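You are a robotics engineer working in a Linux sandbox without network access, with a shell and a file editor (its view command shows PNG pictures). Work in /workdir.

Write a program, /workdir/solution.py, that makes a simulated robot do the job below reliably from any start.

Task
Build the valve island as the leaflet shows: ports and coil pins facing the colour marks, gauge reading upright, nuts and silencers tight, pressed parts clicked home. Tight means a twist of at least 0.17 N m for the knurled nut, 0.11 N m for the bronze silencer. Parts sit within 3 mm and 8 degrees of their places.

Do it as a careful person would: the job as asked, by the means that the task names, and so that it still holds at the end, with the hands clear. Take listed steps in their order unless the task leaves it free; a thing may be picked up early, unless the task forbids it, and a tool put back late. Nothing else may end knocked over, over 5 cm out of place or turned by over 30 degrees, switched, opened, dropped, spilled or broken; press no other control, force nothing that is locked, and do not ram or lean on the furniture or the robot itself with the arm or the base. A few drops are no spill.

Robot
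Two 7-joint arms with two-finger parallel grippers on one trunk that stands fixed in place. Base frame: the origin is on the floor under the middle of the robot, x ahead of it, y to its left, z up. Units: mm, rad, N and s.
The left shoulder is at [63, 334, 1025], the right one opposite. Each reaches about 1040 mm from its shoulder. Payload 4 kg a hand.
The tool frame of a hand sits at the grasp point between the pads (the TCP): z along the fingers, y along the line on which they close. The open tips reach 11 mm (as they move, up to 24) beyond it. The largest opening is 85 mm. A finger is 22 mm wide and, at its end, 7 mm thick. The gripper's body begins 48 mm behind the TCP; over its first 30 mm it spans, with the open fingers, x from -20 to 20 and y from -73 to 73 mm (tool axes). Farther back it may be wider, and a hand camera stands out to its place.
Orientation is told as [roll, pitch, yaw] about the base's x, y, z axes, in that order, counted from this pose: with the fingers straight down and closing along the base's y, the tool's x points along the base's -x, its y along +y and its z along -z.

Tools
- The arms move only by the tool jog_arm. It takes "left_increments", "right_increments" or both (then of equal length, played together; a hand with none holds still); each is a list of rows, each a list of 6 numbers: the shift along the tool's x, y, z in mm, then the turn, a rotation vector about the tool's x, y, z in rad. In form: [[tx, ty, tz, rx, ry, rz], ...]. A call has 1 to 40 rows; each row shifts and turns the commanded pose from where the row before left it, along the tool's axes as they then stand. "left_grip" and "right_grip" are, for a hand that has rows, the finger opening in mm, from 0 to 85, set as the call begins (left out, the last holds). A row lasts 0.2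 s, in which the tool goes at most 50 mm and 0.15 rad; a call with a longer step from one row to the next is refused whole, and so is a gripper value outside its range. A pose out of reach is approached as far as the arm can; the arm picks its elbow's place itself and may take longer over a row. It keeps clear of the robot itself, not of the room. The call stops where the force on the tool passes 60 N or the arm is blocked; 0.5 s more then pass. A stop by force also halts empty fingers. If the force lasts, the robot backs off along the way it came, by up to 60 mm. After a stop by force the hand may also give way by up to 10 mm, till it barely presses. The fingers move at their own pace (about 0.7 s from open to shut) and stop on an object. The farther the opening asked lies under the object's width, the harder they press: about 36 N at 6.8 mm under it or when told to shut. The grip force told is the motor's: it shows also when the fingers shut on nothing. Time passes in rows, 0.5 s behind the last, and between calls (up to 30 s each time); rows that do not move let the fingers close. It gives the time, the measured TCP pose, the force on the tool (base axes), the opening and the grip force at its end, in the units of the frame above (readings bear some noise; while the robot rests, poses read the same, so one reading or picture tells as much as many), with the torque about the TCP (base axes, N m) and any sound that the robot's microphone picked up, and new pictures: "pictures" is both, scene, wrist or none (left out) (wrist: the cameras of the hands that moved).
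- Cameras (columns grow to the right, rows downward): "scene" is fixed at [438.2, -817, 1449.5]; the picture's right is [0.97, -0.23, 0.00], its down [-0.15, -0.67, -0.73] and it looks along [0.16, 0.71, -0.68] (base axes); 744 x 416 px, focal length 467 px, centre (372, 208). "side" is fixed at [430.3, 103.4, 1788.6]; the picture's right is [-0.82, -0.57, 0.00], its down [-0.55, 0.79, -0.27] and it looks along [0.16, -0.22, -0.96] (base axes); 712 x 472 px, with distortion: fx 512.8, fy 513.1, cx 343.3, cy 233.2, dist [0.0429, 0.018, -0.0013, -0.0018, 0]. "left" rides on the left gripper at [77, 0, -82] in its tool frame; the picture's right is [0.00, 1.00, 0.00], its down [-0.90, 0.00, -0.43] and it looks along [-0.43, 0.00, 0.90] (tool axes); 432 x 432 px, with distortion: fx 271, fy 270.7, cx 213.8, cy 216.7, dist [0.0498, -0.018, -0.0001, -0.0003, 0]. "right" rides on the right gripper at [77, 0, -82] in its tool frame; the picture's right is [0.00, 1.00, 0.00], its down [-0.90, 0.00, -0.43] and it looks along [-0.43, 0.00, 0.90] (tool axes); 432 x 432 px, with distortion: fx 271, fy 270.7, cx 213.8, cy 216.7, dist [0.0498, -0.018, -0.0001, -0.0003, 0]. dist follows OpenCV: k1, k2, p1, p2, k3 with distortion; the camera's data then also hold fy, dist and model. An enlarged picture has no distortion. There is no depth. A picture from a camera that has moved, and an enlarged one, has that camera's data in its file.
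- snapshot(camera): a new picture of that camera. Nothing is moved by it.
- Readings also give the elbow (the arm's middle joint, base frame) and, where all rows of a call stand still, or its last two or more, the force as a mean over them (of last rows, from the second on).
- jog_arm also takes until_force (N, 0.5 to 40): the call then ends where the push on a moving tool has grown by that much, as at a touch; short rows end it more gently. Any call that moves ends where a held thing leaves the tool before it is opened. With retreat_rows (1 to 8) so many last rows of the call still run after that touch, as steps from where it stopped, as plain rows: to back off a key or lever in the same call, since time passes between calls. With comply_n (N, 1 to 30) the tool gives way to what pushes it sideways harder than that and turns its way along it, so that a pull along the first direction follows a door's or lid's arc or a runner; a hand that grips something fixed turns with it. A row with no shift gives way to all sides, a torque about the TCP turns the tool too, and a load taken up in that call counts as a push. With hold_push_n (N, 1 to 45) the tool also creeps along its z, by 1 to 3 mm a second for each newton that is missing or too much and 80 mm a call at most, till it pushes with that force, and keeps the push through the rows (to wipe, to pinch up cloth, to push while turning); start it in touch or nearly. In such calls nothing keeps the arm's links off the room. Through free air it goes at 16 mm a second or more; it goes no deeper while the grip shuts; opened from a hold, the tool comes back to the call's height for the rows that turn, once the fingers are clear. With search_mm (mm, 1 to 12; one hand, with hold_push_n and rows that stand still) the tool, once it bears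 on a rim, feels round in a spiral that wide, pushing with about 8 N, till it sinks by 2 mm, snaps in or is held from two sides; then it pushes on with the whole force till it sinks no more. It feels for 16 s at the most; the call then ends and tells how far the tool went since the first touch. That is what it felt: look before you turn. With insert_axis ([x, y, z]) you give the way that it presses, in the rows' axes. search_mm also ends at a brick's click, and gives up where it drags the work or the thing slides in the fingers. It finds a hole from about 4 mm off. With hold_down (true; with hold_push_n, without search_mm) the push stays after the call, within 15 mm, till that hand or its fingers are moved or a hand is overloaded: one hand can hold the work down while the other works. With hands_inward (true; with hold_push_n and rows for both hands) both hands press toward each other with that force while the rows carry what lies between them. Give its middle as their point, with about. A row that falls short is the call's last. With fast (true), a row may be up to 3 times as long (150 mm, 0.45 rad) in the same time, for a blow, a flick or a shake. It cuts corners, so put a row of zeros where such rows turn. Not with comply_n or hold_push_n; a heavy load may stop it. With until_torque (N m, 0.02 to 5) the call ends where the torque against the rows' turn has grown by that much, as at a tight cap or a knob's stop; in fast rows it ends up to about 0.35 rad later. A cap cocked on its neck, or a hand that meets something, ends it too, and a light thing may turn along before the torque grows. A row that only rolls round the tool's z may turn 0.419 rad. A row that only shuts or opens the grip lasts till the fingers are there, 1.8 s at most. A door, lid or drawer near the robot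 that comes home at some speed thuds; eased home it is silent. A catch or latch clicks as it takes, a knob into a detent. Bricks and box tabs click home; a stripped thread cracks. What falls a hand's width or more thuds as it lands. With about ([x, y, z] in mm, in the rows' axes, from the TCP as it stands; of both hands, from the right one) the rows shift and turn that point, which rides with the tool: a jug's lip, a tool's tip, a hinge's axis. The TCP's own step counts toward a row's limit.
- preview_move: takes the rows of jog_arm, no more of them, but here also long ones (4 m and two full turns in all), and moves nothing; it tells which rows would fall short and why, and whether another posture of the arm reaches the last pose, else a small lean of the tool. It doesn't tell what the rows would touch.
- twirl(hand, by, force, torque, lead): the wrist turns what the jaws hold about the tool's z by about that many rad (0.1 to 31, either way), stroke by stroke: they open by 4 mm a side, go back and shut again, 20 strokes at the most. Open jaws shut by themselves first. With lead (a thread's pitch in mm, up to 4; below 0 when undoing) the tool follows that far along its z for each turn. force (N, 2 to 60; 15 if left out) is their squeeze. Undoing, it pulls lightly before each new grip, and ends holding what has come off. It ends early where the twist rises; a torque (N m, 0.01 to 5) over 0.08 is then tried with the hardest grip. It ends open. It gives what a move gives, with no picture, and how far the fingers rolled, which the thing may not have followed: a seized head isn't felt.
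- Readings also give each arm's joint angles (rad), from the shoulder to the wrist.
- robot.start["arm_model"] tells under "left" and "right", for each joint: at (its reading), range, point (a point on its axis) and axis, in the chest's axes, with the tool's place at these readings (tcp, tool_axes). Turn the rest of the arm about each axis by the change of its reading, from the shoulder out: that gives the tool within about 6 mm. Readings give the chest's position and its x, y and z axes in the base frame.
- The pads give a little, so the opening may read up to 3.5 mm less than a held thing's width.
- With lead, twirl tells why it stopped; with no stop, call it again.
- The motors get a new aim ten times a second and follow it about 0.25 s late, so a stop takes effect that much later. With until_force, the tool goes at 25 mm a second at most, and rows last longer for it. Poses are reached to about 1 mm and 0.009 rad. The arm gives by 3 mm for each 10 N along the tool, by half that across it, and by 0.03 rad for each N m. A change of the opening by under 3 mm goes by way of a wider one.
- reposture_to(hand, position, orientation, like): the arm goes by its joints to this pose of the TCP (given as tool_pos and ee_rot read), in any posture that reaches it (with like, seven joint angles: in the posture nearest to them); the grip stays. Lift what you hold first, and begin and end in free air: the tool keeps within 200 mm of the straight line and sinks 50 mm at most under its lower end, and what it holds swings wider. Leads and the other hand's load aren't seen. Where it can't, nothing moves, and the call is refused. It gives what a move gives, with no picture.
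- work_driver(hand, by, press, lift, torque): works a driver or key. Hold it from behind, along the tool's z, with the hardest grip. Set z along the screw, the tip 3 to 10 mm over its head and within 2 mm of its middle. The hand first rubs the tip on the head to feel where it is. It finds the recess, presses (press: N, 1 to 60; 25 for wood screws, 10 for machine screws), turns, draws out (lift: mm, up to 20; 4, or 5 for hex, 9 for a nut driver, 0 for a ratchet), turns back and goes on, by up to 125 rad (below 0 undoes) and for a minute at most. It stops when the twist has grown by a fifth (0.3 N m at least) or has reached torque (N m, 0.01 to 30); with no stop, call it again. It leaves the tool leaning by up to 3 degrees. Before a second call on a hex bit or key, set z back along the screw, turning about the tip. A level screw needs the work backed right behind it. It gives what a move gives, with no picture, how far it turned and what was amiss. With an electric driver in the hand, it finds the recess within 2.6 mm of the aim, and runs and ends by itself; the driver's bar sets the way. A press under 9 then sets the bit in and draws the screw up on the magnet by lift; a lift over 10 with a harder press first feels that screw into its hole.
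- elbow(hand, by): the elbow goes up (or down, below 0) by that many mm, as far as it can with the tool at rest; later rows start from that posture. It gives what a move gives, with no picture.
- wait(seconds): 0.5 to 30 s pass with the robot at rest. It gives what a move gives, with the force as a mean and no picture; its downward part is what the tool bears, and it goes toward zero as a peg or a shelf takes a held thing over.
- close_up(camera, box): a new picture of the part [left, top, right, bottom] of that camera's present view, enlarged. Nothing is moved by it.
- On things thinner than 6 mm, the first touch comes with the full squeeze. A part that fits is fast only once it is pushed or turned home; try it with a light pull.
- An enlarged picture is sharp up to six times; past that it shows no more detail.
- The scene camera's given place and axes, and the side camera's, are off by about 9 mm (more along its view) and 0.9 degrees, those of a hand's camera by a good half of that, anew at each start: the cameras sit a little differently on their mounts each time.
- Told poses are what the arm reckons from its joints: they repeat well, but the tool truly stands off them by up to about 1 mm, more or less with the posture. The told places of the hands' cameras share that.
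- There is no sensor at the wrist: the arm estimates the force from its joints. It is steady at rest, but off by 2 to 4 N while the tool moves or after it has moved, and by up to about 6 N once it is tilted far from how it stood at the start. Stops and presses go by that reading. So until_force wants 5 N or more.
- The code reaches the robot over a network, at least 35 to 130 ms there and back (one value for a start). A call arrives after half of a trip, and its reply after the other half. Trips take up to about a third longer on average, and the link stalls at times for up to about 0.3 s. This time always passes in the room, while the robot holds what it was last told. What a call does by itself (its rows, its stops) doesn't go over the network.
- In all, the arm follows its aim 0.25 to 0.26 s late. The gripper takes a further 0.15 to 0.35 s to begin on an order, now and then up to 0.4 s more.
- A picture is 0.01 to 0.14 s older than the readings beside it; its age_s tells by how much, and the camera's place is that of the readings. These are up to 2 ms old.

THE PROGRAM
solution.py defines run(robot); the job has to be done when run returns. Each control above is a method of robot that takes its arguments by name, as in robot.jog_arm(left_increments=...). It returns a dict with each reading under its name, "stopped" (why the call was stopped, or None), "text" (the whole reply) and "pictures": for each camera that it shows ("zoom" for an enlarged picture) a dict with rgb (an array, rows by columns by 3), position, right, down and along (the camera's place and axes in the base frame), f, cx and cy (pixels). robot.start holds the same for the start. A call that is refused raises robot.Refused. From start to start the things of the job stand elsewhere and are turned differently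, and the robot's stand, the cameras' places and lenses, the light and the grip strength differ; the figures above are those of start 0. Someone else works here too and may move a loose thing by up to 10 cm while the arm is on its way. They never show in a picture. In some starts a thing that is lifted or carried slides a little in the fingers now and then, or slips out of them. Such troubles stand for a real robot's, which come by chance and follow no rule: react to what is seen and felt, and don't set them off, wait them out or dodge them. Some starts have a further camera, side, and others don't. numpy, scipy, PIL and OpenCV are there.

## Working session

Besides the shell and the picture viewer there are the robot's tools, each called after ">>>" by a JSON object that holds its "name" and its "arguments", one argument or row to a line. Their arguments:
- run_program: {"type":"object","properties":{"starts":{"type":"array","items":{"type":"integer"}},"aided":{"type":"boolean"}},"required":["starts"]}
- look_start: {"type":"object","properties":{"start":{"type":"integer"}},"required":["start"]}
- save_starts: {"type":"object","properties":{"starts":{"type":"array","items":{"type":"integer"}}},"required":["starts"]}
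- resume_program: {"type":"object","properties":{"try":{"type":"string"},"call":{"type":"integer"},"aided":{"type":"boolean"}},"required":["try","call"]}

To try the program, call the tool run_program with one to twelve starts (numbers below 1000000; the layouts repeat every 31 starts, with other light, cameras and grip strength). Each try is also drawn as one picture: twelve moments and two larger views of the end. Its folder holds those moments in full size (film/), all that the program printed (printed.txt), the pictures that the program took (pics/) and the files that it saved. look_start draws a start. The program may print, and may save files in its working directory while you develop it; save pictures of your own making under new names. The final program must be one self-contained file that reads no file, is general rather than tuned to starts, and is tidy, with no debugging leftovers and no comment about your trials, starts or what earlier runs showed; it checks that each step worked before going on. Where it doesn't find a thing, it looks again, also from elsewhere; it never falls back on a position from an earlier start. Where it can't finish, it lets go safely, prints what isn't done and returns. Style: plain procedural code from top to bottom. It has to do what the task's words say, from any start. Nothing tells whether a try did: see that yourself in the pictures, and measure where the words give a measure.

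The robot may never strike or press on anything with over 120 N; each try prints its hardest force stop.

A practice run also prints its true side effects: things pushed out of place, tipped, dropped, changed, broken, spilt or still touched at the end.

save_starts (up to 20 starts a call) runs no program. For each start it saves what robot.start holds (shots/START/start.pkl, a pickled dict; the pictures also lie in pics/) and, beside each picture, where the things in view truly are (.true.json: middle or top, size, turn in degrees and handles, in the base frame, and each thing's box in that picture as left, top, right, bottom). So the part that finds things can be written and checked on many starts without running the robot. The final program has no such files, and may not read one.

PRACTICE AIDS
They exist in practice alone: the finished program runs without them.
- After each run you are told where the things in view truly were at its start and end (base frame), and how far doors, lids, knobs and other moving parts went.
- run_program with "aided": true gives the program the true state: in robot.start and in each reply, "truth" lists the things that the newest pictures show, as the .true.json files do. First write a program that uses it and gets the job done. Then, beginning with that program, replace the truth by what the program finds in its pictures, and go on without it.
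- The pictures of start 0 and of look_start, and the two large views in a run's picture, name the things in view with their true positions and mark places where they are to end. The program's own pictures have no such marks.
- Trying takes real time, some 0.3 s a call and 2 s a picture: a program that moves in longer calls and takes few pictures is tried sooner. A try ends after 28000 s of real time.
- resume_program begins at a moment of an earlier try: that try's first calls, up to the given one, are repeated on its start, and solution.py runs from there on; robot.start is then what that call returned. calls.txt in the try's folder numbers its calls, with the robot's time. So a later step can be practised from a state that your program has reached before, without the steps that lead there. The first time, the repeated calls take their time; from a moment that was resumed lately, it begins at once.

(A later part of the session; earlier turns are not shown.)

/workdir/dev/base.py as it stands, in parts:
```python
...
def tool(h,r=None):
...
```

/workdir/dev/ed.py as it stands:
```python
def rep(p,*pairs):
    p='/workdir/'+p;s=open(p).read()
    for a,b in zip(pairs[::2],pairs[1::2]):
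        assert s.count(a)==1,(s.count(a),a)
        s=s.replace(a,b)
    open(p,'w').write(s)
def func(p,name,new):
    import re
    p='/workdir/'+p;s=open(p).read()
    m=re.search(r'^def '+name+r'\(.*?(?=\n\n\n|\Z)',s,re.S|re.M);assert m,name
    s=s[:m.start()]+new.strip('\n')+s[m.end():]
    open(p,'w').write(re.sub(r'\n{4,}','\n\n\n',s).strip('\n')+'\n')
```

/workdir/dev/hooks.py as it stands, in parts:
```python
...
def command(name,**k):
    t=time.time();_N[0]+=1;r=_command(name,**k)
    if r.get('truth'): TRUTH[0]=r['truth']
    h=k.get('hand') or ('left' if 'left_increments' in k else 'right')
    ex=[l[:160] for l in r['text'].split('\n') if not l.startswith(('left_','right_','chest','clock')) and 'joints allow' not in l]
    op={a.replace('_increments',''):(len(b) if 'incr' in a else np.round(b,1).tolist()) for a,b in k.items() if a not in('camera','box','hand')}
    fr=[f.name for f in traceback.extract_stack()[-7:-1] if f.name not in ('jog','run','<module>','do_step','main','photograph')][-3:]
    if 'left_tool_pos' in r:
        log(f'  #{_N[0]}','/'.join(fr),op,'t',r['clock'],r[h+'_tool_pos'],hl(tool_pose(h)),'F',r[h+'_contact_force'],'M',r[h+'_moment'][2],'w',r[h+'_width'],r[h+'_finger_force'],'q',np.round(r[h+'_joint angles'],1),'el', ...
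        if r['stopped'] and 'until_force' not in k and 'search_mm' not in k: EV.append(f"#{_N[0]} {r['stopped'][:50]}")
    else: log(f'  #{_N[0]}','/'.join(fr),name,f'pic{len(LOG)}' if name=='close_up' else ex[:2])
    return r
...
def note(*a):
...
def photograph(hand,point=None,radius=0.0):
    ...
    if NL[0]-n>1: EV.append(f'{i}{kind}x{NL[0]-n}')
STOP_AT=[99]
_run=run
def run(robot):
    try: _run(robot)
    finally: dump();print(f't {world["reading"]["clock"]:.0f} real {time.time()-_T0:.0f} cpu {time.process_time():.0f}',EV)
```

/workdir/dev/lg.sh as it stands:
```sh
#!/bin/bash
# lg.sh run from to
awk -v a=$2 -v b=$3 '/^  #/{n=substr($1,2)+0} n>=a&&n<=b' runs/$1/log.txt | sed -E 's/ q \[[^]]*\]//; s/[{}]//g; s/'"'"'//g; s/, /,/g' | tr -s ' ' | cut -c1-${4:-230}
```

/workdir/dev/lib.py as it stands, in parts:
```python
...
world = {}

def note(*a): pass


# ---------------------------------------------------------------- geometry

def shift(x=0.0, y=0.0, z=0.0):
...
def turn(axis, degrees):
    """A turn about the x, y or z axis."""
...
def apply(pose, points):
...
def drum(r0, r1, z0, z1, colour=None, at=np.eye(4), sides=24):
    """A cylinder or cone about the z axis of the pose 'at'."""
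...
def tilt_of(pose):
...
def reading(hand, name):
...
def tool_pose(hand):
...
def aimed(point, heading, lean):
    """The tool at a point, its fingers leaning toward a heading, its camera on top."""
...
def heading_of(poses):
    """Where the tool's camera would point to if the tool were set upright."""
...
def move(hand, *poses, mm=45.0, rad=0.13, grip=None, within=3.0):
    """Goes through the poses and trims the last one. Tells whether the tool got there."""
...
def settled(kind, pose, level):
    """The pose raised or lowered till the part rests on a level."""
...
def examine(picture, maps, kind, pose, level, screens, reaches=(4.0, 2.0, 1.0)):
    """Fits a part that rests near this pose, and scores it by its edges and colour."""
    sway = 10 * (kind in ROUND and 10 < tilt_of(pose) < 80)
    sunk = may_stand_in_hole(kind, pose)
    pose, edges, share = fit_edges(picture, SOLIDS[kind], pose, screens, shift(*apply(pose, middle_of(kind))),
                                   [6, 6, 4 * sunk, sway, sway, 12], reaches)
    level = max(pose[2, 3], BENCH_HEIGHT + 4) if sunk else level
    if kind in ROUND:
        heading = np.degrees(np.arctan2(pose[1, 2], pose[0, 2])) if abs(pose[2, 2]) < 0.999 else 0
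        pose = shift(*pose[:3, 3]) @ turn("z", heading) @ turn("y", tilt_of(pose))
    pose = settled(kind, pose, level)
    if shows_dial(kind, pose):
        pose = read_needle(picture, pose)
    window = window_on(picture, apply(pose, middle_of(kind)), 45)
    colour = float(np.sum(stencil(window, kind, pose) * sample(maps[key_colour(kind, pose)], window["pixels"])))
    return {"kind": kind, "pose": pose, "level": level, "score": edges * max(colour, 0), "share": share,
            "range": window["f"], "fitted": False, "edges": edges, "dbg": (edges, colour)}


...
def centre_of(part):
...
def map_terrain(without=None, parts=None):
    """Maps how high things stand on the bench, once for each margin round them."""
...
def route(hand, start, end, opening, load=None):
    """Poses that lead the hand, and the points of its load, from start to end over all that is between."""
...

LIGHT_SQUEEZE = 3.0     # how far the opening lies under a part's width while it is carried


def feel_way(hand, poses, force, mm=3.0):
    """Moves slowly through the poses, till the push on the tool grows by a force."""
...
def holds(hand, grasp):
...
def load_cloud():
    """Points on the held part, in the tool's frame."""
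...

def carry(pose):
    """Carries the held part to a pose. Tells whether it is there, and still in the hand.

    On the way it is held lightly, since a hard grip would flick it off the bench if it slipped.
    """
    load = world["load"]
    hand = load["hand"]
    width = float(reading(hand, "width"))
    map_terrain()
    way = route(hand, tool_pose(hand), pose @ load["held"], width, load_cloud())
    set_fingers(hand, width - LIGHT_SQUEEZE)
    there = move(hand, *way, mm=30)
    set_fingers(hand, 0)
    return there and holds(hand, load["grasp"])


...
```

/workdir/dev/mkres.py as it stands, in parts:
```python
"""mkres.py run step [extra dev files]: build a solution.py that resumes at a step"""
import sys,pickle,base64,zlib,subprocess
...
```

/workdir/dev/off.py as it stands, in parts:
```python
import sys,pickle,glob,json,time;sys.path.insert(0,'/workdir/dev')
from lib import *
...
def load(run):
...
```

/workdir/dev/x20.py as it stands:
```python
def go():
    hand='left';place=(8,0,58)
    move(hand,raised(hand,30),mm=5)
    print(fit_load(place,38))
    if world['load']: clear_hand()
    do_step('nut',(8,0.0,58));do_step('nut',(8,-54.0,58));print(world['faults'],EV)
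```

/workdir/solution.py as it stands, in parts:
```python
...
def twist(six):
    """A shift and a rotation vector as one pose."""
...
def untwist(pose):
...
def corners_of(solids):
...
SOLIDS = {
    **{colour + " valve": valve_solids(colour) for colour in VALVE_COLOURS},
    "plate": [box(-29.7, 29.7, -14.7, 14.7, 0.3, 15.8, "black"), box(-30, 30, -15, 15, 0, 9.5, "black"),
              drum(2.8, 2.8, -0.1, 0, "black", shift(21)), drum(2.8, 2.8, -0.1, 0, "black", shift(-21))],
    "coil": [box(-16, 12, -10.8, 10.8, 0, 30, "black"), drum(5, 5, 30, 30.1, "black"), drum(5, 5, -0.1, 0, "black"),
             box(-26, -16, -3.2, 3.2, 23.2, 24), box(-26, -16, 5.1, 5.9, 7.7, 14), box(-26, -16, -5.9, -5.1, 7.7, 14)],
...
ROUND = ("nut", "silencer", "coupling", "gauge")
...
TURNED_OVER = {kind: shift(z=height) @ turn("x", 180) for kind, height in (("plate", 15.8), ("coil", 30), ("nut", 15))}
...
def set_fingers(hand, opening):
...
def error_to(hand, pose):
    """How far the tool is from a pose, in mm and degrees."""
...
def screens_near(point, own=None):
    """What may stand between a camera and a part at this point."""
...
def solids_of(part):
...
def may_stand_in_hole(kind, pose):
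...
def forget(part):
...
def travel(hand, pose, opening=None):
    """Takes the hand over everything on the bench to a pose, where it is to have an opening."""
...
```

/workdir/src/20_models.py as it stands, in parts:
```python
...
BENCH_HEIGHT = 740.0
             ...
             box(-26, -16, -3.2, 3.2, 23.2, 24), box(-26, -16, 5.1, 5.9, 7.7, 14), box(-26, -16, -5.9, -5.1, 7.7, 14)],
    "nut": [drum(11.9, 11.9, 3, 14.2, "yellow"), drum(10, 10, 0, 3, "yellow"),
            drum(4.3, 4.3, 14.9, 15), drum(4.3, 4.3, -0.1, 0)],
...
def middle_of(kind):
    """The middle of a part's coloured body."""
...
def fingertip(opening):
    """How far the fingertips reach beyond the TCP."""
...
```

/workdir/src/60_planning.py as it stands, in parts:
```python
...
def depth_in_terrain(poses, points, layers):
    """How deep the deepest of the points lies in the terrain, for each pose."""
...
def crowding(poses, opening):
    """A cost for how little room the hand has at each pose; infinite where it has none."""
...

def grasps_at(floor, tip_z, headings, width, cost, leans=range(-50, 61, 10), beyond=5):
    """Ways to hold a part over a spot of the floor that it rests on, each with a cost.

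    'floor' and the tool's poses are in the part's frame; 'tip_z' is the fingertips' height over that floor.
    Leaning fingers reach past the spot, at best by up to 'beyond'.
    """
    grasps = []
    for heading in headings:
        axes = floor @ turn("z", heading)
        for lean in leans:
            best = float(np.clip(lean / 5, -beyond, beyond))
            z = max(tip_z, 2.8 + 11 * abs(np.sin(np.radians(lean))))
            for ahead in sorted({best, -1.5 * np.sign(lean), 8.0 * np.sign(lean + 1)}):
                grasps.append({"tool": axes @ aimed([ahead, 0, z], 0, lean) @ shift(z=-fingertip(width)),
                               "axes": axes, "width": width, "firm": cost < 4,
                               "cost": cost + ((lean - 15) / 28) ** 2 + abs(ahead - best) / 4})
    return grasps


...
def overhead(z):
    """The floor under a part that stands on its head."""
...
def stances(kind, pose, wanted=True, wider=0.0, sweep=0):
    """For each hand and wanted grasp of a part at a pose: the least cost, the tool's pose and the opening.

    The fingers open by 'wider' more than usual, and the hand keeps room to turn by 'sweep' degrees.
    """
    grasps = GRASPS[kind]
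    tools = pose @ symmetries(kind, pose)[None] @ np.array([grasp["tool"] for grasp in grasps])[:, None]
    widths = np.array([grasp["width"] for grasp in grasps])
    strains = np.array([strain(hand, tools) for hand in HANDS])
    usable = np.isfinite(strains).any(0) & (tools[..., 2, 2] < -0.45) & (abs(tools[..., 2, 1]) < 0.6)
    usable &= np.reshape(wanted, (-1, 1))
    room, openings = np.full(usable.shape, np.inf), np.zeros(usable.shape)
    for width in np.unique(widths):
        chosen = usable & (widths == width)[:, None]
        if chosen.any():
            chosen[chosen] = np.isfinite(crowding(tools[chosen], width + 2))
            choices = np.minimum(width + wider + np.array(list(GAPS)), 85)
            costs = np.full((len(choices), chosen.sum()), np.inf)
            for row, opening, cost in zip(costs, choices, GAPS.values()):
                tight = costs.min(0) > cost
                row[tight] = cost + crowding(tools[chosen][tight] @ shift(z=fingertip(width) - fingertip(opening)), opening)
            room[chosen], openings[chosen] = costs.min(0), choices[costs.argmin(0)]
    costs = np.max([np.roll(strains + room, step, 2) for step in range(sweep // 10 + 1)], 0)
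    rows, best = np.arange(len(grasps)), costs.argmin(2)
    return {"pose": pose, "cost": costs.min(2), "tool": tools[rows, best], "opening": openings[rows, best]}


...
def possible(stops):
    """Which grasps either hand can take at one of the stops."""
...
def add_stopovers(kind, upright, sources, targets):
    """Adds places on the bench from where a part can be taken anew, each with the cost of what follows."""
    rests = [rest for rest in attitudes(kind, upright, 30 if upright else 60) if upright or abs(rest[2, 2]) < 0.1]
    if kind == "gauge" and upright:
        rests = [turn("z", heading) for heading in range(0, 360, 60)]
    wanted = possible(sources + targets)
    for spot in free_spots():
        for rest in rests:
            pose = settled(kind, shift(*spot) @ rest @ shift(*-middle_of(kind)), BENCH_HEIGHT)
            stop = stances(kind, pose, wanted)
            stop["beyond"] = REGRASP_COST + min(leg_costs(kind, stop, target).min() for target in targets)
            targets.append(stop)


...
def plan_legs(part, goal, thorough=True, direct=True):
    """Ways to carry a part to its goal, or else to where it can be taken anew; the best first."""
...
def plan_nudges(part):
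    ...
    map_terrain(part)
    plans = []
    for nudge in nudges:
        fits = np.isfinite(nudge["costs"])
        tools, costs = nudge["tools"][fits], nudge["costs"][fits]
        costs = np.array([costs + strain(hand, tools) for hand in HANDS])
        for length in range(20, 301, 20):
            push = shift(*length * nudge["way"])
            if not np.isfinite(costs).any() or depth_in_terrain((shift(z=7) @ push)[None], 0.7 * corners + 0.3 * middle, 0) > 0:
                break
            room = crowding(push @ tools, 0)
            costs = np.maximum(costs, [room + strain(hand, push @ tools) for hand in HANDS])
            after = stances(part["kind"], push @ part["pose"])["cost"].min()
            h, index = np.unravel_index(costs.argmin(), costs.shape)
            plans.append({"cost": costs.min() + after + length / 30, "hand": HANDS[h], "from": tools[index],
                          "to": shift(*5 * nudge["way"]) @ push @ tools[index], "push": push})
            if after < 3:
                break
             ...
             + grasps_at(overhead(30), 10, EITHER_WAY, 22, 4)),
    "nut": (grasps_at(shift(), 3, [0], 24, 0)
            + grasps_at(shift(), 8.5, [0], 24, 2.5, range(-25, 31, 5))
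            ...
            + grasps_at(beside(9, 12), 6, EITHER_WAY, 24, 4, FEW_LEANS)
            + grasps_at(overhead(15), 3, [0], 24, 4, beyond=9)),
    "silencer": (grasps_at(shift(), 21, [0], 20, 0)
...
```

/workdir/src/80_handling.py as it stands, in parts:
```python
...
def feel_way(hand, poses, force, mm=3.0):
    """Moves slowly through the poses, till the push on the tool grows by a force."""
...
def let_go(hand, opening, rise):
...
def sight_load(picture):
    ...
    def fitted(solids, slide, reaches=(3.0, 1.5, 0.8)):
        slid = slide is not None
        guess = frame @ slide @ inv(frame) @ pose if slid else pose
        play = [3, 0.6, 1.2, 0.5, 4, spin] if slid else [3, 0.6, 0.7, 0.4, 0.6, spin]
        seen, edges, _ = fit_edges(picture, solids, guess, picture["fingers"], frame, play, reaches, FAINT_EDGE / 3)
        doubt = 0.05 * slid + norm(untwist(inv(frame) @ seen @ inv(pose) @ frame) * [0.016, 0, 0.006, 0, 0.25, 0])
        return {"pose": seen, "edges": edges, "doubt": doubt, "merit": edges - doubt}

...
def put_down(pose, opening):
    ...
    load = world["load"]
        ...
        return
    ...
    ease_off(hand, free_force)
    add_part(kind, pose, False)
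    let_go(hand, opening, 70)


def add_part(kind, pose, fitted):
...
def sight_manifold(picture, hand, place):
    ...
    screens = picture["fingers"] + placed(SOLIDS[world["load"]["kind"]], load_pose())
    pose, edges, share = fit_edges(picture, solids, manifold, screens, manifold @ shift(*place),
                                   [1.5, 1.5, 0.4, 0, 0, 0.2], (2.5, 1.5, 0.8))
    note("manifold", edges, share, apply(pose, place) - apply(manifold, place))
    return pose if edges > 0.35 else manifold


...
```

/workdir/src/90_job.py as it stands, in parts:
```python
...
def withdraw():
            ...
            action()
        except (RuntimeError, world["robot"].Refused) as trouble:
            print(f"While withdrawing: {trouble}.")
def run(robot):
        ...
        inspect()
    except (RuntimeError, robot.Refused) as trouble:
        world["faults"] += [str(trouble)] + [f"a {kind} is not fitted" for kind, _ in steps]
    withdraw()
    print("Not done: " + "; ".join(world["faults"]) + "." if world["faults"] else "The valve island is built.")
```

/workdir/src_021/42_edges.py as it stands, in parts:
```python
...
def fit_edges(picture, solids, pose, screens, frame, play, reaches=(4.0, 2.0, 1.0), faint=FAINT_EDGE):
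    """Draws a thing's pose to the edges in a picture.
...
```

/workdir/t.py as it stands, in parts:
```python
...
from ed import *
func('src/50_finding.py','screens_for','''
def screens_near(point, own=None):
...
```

View /workdir/pics/m.png

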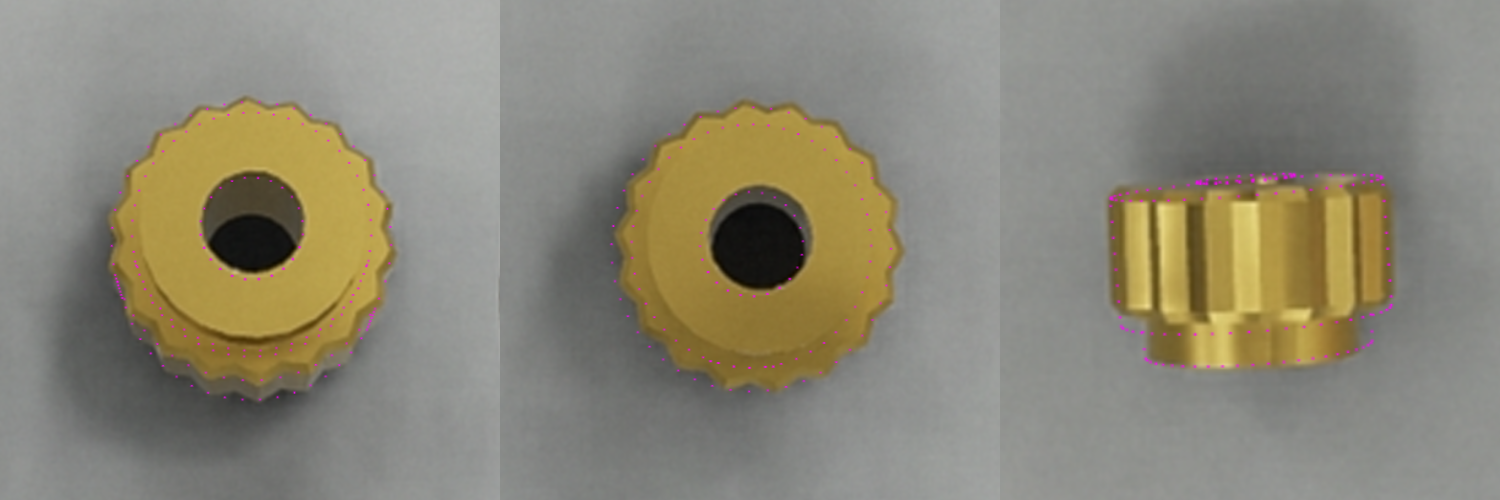

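```bash
cd /workdir && cat > /tmp/e5.py <<'E'
import sys;sys.path.insert(0,'/workdir/dev')
from ed import *
func('src/60_planning.py','grasps_at','''
def grasps_at(floor, tip_z, headings, width, cost, leans=range(-50, 61, 10), top=np.inf):
    """Ways to hold a part over a spot of the floor that it rests on, each with a cost.

    'floor' and the tool's poses are in the part's frame. 'tip_z' is the fingertips' height over that floor;
    the pads have to get well under the 'top' of a flat part.
    """
    grasps = []
    for heading in headings:
        axes = floor @ turn("z", heading)
        for lean in leans:
            best = float(np.clip(lean / 5, -5, 5))
            z = max(tip_z, 2.8 + 11 * abs(np.sin(np.radians(lean))))
            for ahead in sorted({best, -1.5 * np.sign(lean), 8.0 * np.sign(lean + 1)}):
                if z - ahead * np.tan(np.radians(lean)) < top - 4:
                    grasps.append({"tool": axes @ aimed([ahead, 0, z], 0, lean) @ shift(z=-fingertip(width)),
                                   "axes": axes, "width": width, "firm": cost < 4,
                                   "cost": cost + ((lean - 15) / 28) ** 2 + abs(ahead - best) / 4})
    return grasps
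''')
rep('src/60_planning.py','grasps_at(overhead(15), 3, [0], 24, 4, beyond=9)','grasps_at(overhead(15), 3, [0], 24, 4, top=11)',
'grasps_at(shift(), 3, [0], 24, 0)','grasps_at(shift(), 3, [0], 24, 0, top=15)',
'''    wanted = possible(sources + targets)
''','''    # A nut that is laid on its side is let go just above the bench, since the pads stand out past it.
    level = BENCH_HEIGHT + 4.5 * (kind == "nut" and not upright)
    wanted = possible(sources + targets)
''','shift(*-middle_of(kind)), BENCH_HEIGHT)','shift(*-middle_of(kind)), level)')
rep('src/80_handling.py','''    add_part(kind, pose, False)
    let_go(hand, opening, 70)''','''    add_part(kind, settled(kind, pose, BENCH_HEIGHT), False)
    let_go(hand, opening, 70)''')
rep('src/20_models.py','drum(11.9, 11.9, 3, 14.2, "yellow"), drum(10, 10, 0, 3, "yellow")','drum(11.9, 11.9, 4, 14.2, "yellow"), drum(9.5, 9.5, 0, 4, "yellow")')
E
python3 /tmp/e5.py; ./mk.sh dev/none.py; cat > /tmp/tp.py <<'E'
import sys;sys.path.insert(0,'/workdir/dev')
from off import *
L=load('026_start68')
def hl(T): h=heading_of(T);return f"{h:.0f}/{np.degrees(np.arcsin((turn('z',-h)@T)[0,2])):.0f}"
for i in (4,17):
    world.update(pickle.loads(L[i]['state']));p=L[i]
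    part=min([q for q in world['parts'] if q['kind']=='nut'],key=lambda q:norm(q['pose'][:2,3]-p['tool'][:2,3]))
    for hd in ((0,) if i==4 else (0,60,120,180,240,300)):
        m=centre_of(part);part['pose']=shift(*m)@turn('z',60*(hd>0))@shift(*-m)@part['pose']
        t=time.time();legs=plan_legs(part,world['bench']@shift(8,0,58))
        for l in legs[:1]: print(i,hd,l['hand'],round(l['cost'],1),hl(l['from']),hl(l['to']),l['last'],round(tilt_of(l['end'])),'tip in part',apply(l['grasp']['tool'],[0,0,fingertip(24)]),round(time.time()-t,1))
E
python3 /tmp/tp.py
```

```text
4 0 left 14.3 -90/50 60/-40 False 90 tip in part [ 5.   -0.    3.77] 4.2
17 0 left 7.4 -116/60 -150/-30 True 0 tip in part [1.5 0.  8.3] 0.5
17 60 left 12.3 -56/0 -0/-0 False 90 tip in part [ 6. -0.  9.] 3.7
17 120 left 12.3 4/0 -0/-0 False 90 tip in part [ 6. -0.  9.] 3.8
17 180 right 8.0 64/60 -160/-30 True 0 tip in part [1.5 0.  8.3] 0.4
17 240 left 12.2 -56/20 -58/20 False 90 tip in part [ 5.44 -0.   13.  ] 3.5
17 300 left 12.3 4/-0 -120/-0 False 90 tip in part [ 6. -0.  9.] 4.4
```

```bash
cd /workdir && python3 - <<'E'
import sys;sys.path.insert(0,'/workdir/dev')
from ed import *
rep('src/60_planning.py','grasps_at(shift(), 3, [0], 24, 0, top=15)','grasps_at(shift(), 3, [0], 24, 0)')
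E
./mk.sh dev/none.py; python3 /tmp/tp.py; python3 dev/mkpic.py 021_start68 96 dev/x20.py
```

```text
4 0 left 14.3 -90/50 60/-40 False 90 tip in part [ 5.   -0.    3.77] 7.2
17 0 left 3.7 64/-40 -40/50 True 0 tip in part [-1.5   0.   11.23] 0.9
17 60 left 4.7 124/-50 -30/40 True 0 tip in part [-1.5   0.    9.87] 0.8
17 120 left 3.6 -176/-40 -40/50 True 0 tip in part [-1.5   0.   11.23] 0.8
17 180 left 3.5 -116/-40 -40/50 True 0 tip in part [-1.5   0.   11.23] 0.7
17 240 left 6.2 -53/-29 20/60 True 0 tip in part [-1.5   0.   12.33] 0.8
17 300 left 7.0 1/-29 20/60 True 0 tip in part [-1.5   0.   12.33] 0.7
picture at call 439
```

>>> {"name": "resume_program", "arguments": {
  "try": "021_start68",
  "call": 443
}}

```text
start 68: the program ran to its end; ended at 1053 s after 185 calls; force stops 0; side effects: none; picture: runs/027_start68/film.png
truly, at the start (base frame, mm): solenoid coil middle [626.0, -12.0, 755.0], turned -111.0 degrees; solenoid coil middle [509.0, 71.0, 755.0], turned 153.0 degrees; solenoid coil middle [544.0, -131.0, 755.0], turned -137.0 degrees; solenoid coil middle [645.0, -156.0, 755.0], turned 64.0 degrees; red valve middle [774.0, 243.0, 775.0], turned 145.0 degrees; knurled nut middle [574.0, 114.0, 747.0], turned -105.0 degrees; yellow valve middle [573.0, 414.0, 775.0], turned -170.0 degrees; knurled nut middle [577.0, -238.0, 747.0], turned 28.0 degrees; green valve middle [835.0, 400.0, 775.0], turned 69.0 degrees; knurled nut middle [786.0, -190.0, 747.0], turned -167.0 degrees; blue valve middle [627.0, 314.0, 775.0], turned 20.0 degrees; knurled nut middle [539.0, -288.0, 747.0], turned 157.0 degrees; blanking plate middle [555.0, -360.0, 748.0], turned -108.0 degrees; bronze silencer middle [628.0, -257.0,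 762.0], turned -113.0 degrees; bronze silencer middle [644.0, -331.0, 762.0], turned 0.0 degrees; air coupling middle [643.0, 55.0, 766.0], turned 165.0 degrees
truly, at the end (base frame, mm): solenoid coil middle [720.0, 132.0, 819.0], turned -90.0 degrees; solenoid coil middle [719.0, 78.0, 819.0], turned -90.0 degrees; solenoid coil middle [719.0, 24.0, 819.0], turned -90.0 degrees; solenoid coil middle [719.0, -30.0, 819.0], turned -91.0 degrees; red valve middle [714.0, 132.0, 811.0], turned -91.0 degrees; knurled nut middle [726.0, 132.0, 842.0], turned -70.0 degrees; yellow valve middle [714.0, 78.0, 811.0], turned -90.0 degrees; knurled nut middle [726.0, 24.0, 842.0], turned -102.0 degrees; green valve middle [714.0, 24.0, 811.0], turned -90.0 degrees; knurled nut middle [726.0, 78.0, 842.0], turned -47.0 degrees; blue valve middle [714.0, -30.0, 811.0], turned -90.0 degrees; knurled nut middle [726.0, -30.0, 842.0], turned 146.0 degrees; blanking plate middle [718.0, -84.0, 784.0], turned -90.0 degrees; bronze silencer middle [628.0, -257.0, 762.0], turned -113.0 degrees; bronze silencer middle [644.0, -331.0, 762.0], turned 0.0 degrees; air coupling middle [643.0, 55.0, 766.0], turned 165.0 degrees
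False
[] ['#28 stopped in row 11 (left hand): the held thing left', '#45 stopped in row 1 (left hand): the held thing left ', '11nutx3']
```

```bash
cd /workdir && grep -E "^>> (LEG|way up|in hand|touch|twist|sits|bear)|== STEP" runs/027_start68/log.txt | tr -s ' ' | cut -c1-120 | sed 's/>> //'
```

```text
in hand nut 0.67 [ 0.76 0.01 -0.1 ] [-0. -0.04 -0. ]
touch [ 0.46 0.07 0.28 -0. -0. 0.01]
in hand nut 0.68 [-0.03 -0.15 -0.04] [-0.01 0.01 0. ]
== STEP 11 nut call 17 t 775.7 real 26 parts 16
LEG nut left c14.3 w24 o38/38 -90/50>60/-40 STAGE [557.57 -0.18 755.1 ] tilt180 score0.58
LEG nut left c5.4 w24 o38/38 73/-39>-40/50 [589.51 36.74 751.9 ] tilt90 score0.50
way up 0.38
LEG nut left c0.3 w24 o38/38 -70/30>-20/30 [575.62 34.72 740.1 ] tilt0 score0.58
in hand nut 0.76 [0.3 0.07 0.03] [ 0. -0.02 0. ]
touch [-0.09 -0.08 8.12 -0. 0. -0. ]
twist 0.48
sits nut 0.8 [ 0.48 -0.03 0.14] [ 0.02 -0.03 0. ]
== STEP 12 nut call 129 t 955.5 real 174 parts 16
LEG nut right c0.3 w24 o38/38 50/30>60/30 [ 473.22 -336.39 740.1 ] tilt0 score0.65
in hand nut 0.72 [ 0.96 -0.65 0.08] [-0.04 0.06 -0.01]
touch [ 0.47 0.48 7.99 0. -0. 0. ]
twist 0.57
sits nut 0.76 [ 0.53 -0.27 0.2 ] [-0.01 -0.05 -0. ]
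```

```bash
cd /workdir && dev/lg.sh 027_start68 25 46 250 | grep -E "feel_way|set_fin|LEG|carry" | cut -c1-200
```

```text
 #25 fetch/pick_up/feel_way left: 6,until_force: 10 t 790.5 [557.1,12.2,766.8] -90/50 F [1.5,2.1,0.0] M -0.19 w 38.5 0.0 el 1004 
 #26 fetch/pick_up/set_fingers left: 1,left_grip: 0.0 t 792.1 [557.2,12.2,767.1] -90/50 F [1.5,2.6,0.0] M -0.18 w 24.8 40.1 el 1004 
 #27 put_down/carry/set_fingers left: 1,left_grip: 21.8 t 793.5 [557.2,12.2,767.1] -90/50 F [1.3,2.4,0.1] M -0.18 w 24.8 13.8 el 1004 
 #28 put_down/carry/move left: 30 t 796.2 [559.9,76.0,816.1] -49/29 F [1.3,2.0,-0.5] M -0.03 w 24.8 0.2 el 1081 STOP [stopped in row 11 (left hand): the held thing left the tool; the commanded pose is
 #29 put_down/carry/set_fingers left: 1,left_grip: 0.0 t 797.2 [559.8,75.5,816.0] -49/29 F [0.8,1.1,-0.4] M -0.02 w 0.0 29.7 el 1081 
>> LEG nut left c5.4 w24 o38/38 73/-39>-40/50 [589.51 36.74 751.9 ] tilt90 score0.50
 #41 pick_up/travel/set_fingers left: 1,left_grip: 38.0 t 815.9 [450.2,400.0,999.4] 0/5 F [2.9,1.7,-0.6] M -0.05 w 38.0 0.3 el 1381 
 #44 fetch/pick_up/feel_way left: 8,until_force: 10 t 822.4 [592.9,64.0,771.4] 73/-39 F [1.7,2.1,0.5] M -0.12 w 38.0 0.1 el 1168 
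 #45 fetch/pick_up/set_fingers left: 1,left_grip: 0.0 t 823.9 [592.6,64.6,771.5] 73/-39 F [0.3,2.2,-0.3] M -0.04 w 0.0 31.7 el 1169 STOP [stopped in row 1 (left hand): the held thing left the tool; th
 #46 pick_up/let_go/set_fingers left: 1,left_grip: 38.0 t 825.3 [592.7,64.6,771.6] 73/-39 F [0.4,2.0,-0.4] M -0.05 w 38.0 0.0 el 1169 
```

```bash
cd /workdir && cat > /tmp/e6.py <<'E'
import sys;sys.path.insert(0,'/workdir/dev')
from ed import *
func('src/80_handling.py','carry','''
def carry(pose):
    """Carries the held part to a pose, at an easy pace. Tells whether it is there, and still in the hand."""
    load = world["load"]
    hand = load["hand"]
    map_terrain()
    way = route(hand, tool_pose(hand), pose @ load["held"], float(reading(hand, "width")), load_cloud())
    return move(hand, *way, mm=30) and holds(hand, load["grasp"])
''')
rep('src/80_handling.py','''
LIGHT_SQUEEZE = 3.0     # how far the opening lies under a part's width while it is carried

''','')
rep('src/50_finding.py','DBG=0\n','',', "dbg": (edges, colour)','')
s=open('/workdir/src/50_finding.py').read()
open('/workdir/src/50_finding.py','w').write(''.join(l for l in s.splitlines(True) if 'DBG' not in l))
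E
python3 /tmp/e6.py
cat > mk.sh <<'E'
#!/bin/bash
cd /workdir
python3 - "$@" <<'PY'
import sys,glob,re
src='\n\n\n'.join(open(f).read().strip('\n') for f in sorted(glob.glob('src/*.py')))+'\n'
open('dev/lib.py','w').write(src)
if len(sys.argv)>1:
    src+=''.join('\n\n'+open(f).read() for f in ['dev/hooks.py']+sys.argv[1:])
else:
    src=re.sub(r'^ +note\(.*\n','',src,flags=re.M).replace('def note(*a): pass\n\n\n','')
open('solution.py','w').write(src)
PY
python3 -m py_compile solution.py
E
./mk.sh; grep -n "note(" solution.py; awk 'length>120{print FILENAME": "FNR": "length}' solution.py; python3 -m pyflakes solution.py 2>&1 | head; python3 - <<'E'
import re
s=open('/workdir/solution.py').read()
for n in re.findall(r'^def (\w+)',s,re.M)+re.findall(r'^([A-Z_]+) =',s,re.M):
    if len(re.findall(r'\b'+n+r'\b',s))<2: print('unused',n)
print(len(s.splitlines()))
E
```

```text
solution.py: 1114: 124
solution.py: 1218: 128
solution.py: 1402: 121
solution.py: 1451: 121
python3.13: No module named pyflakes
unused run
1974
```

```bash
cd /workdir && cat > /tmp/e7.py <<'E'
import sys;sys.path.insert(0,'/workdir/dev')
from ed import *
rep('src/60_planning.py','''                row[tight] = cost + crowding(tools[chosen][tight] @ shift(z=fingertip(width) - fingertip(opening)), opening)
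''','''                deeper = shift(z=fingertip(width) - fingertip(opening))
                row[tight] = cost + crowding(tools[chosen][tight] @ deeper, opening)
''','''            if not np.isfinite(costs).any() or depth_in_terrain((shift(z=7) @ push)[None], 0.7 * corners + 0.3 * middle, 0) > 0:
''','''            blocked = depth_in_terrain((shift(z=7) @ push)[None], 0.7 * corners + 0.3 * middle, 0) > 0
            if blocked or not np.isfinite(costs).any():
''')
func('src/80_handling.py','pick_up','''
def confirm(hand, part):
    """A last look at a part from just above it. Gives how far its pose was off, or None if the plan won't do."""
    kind, middle = part["kind"], centre_of(part)
    picture = photograph(hand, middle, 55)
    screens = picture["fingers"] + screens_near(middle, part)
    spin = 0 if kind in ROUND and abs(part["pose"][2, 2]) > 0.99 else 8
    play = [5, 5, 3 * may_stand_in_hole(kind, part["pose"]), 0, 0, spin]
    pose, edges, share = fit_edges(picture, SOLIDS[kind], part["pose"], screens, shift(*middle), play)
    correction = pose @ inv(part["pose"])
    note("confirm", kind, edges, share, apply(correction, middle) - middle)
    if share < 0.3:
        return np.eye(4)
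    if kind in TURNED_OVER and spin:
        other = fit_edges(picture, SOLIDS[kind], pose @ TURNED_OVER[kind], screens, shift(*middle), play)
        note("way up", edges - other[1])
        if other[1] > max(edges + 0.01, 0.4):
            part["pose"] = other[0]
            return None
    return correction if edges > 0.36 and norm(apply(correction, middle) - middle) < 5 else None


def pick_up(part, leg):
    """Takes a loose part as planned. Tells whether it is in the hand."""
    hand, kind = leg["hand"], part["kind"]
    above = corners_of(solids_of(part))[:, 2].max() - apply(leg["from"], [0, 0, 24])[2] + 18
    map_terrain()
    if not travel(hand, shift(z=above) @ leg["from"], leg["opening"]):
        return False
    correction = confirm(hand, part)
    if correction is None:
        return False
    part["pose"], tool = correction @ part["pose"], correction @ leg["from"]
    for _ in range(2):
        feel_way(hand, [shift(z=max(tool_pose(hand)[2, 3] - tool[2, 3] - 3, 0)) @ tool, tool], 10, 5.0)
        if error_to(hand, tool)[0] < 2.5:
            set_fingers(hand, 0)
            if holds(hand, leg["grasp"]):
                forget(part)
                held = inv(leg["end"]) @ leg["to"] @ twist(untwist(inv(tool) @ tool_pose(hand)) * [1, 0, 1, 0, 1, 0])
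                world["load"] = {"hand": hand, "kind": kind, "grasp": leg["grasp"], "held": held}
                return True
            break
    let_go(hand, leg["opening"], above)
    return False
''')
rep('src/80_handling.py','''        doubt = 0.05 * slid + norm(untwist(inv(frame) @ seen @ inv(pose) @ frame) * [0.016, 0, 0.006, 0, 0.25, 0])''','''        doubt = 0.05 * slid + norm(untwist(inv(frame) @ seen @ inv(pose) @ frame) * [0.016, 0, 0.006, 0, 0.25, 0])''',
'''    pose, edges, share = fit_edges(picture, solids, manifold, screens, manifold @ shift(*place),
                                   [1.5, 1.5, 0.4, 0, 0, 0.2], (2.5, 1.5, 0.8))
    note("manifold", edges, share, ''','''    pose, edges, _ = fit_edges(picture, solids, manifold, screens, manifold @ shift(*place),
                               [1.5, 1.5, 0.4, 0, 0, 0.2], (2.5, 1.5, 0.8))
    note("manifold", edges, _, ''')
rep('src/90_job.py','''    except (RuntimeError, robot.Refused) as trouble:
        world["faults"] += [str(trouble)] + [f"a {kind} is not fitted" for kind, _ in steps]
''','''    except Exception as trouble:
        world["faults"].append(str(trouble))
    if steps:
        world["faults"].append("still to be fitted: " + ", ".join(kind for kind, _ in steps))
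''','''        except (RuntimeError, world["robot"].Refused) as trouble:''','''        except Exception as trouble:''')
s=open('/workdir/src/42_edges.py').read()
open('/workdir/src/42_edges.py','w').write('# ---------------------------------------------------------------- fitting shapes to pictures\n\n'+s)
E
python3 /tmp/e7.py
python3 - <<'E'
s=open('/workdir/dev/hooks.py').read()
s=s.replace("STOP_AT=[99]","""STOP_AT=[99]
def _traced(f):
    def g(*a):
        try: return f(*a)
        except RuntimeError: raise
        except Exception: traceback.print_exc(file=sys.stdout);raise
    return g
get_bearings,bring_forward,do_step,inspect,press_back=map(_traced,(get_bearings,bring_forward,do_step,inspect,press_back))""")
s=s.replace("'main','photograph')","'main','photograph','g')")
open('/workdir/dev/hooks.py','w').write(s)
E
./mk.sh; awk 'length>120{print FNR": "$0}' solution.py; ./mk.sh dev/none.py
```

```text
1406:     views = np.array([viewpoint(point, distance + farther, heading + turned, lean) for turned, lean, farther in choices])
```

```bash
cd /workdir && python3 - <<'E'
import sys;sys.path.insert(0,'/workdir/dev')
from ed import *
rep('src/70_looking.py','heading + turned, lean) for turned, lean, farther in choices])','heading + turned, lean)\n                      for turned, lean, farther in choices])')
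E
./mk.sh dev/none.py
```

```text
(no output)
```

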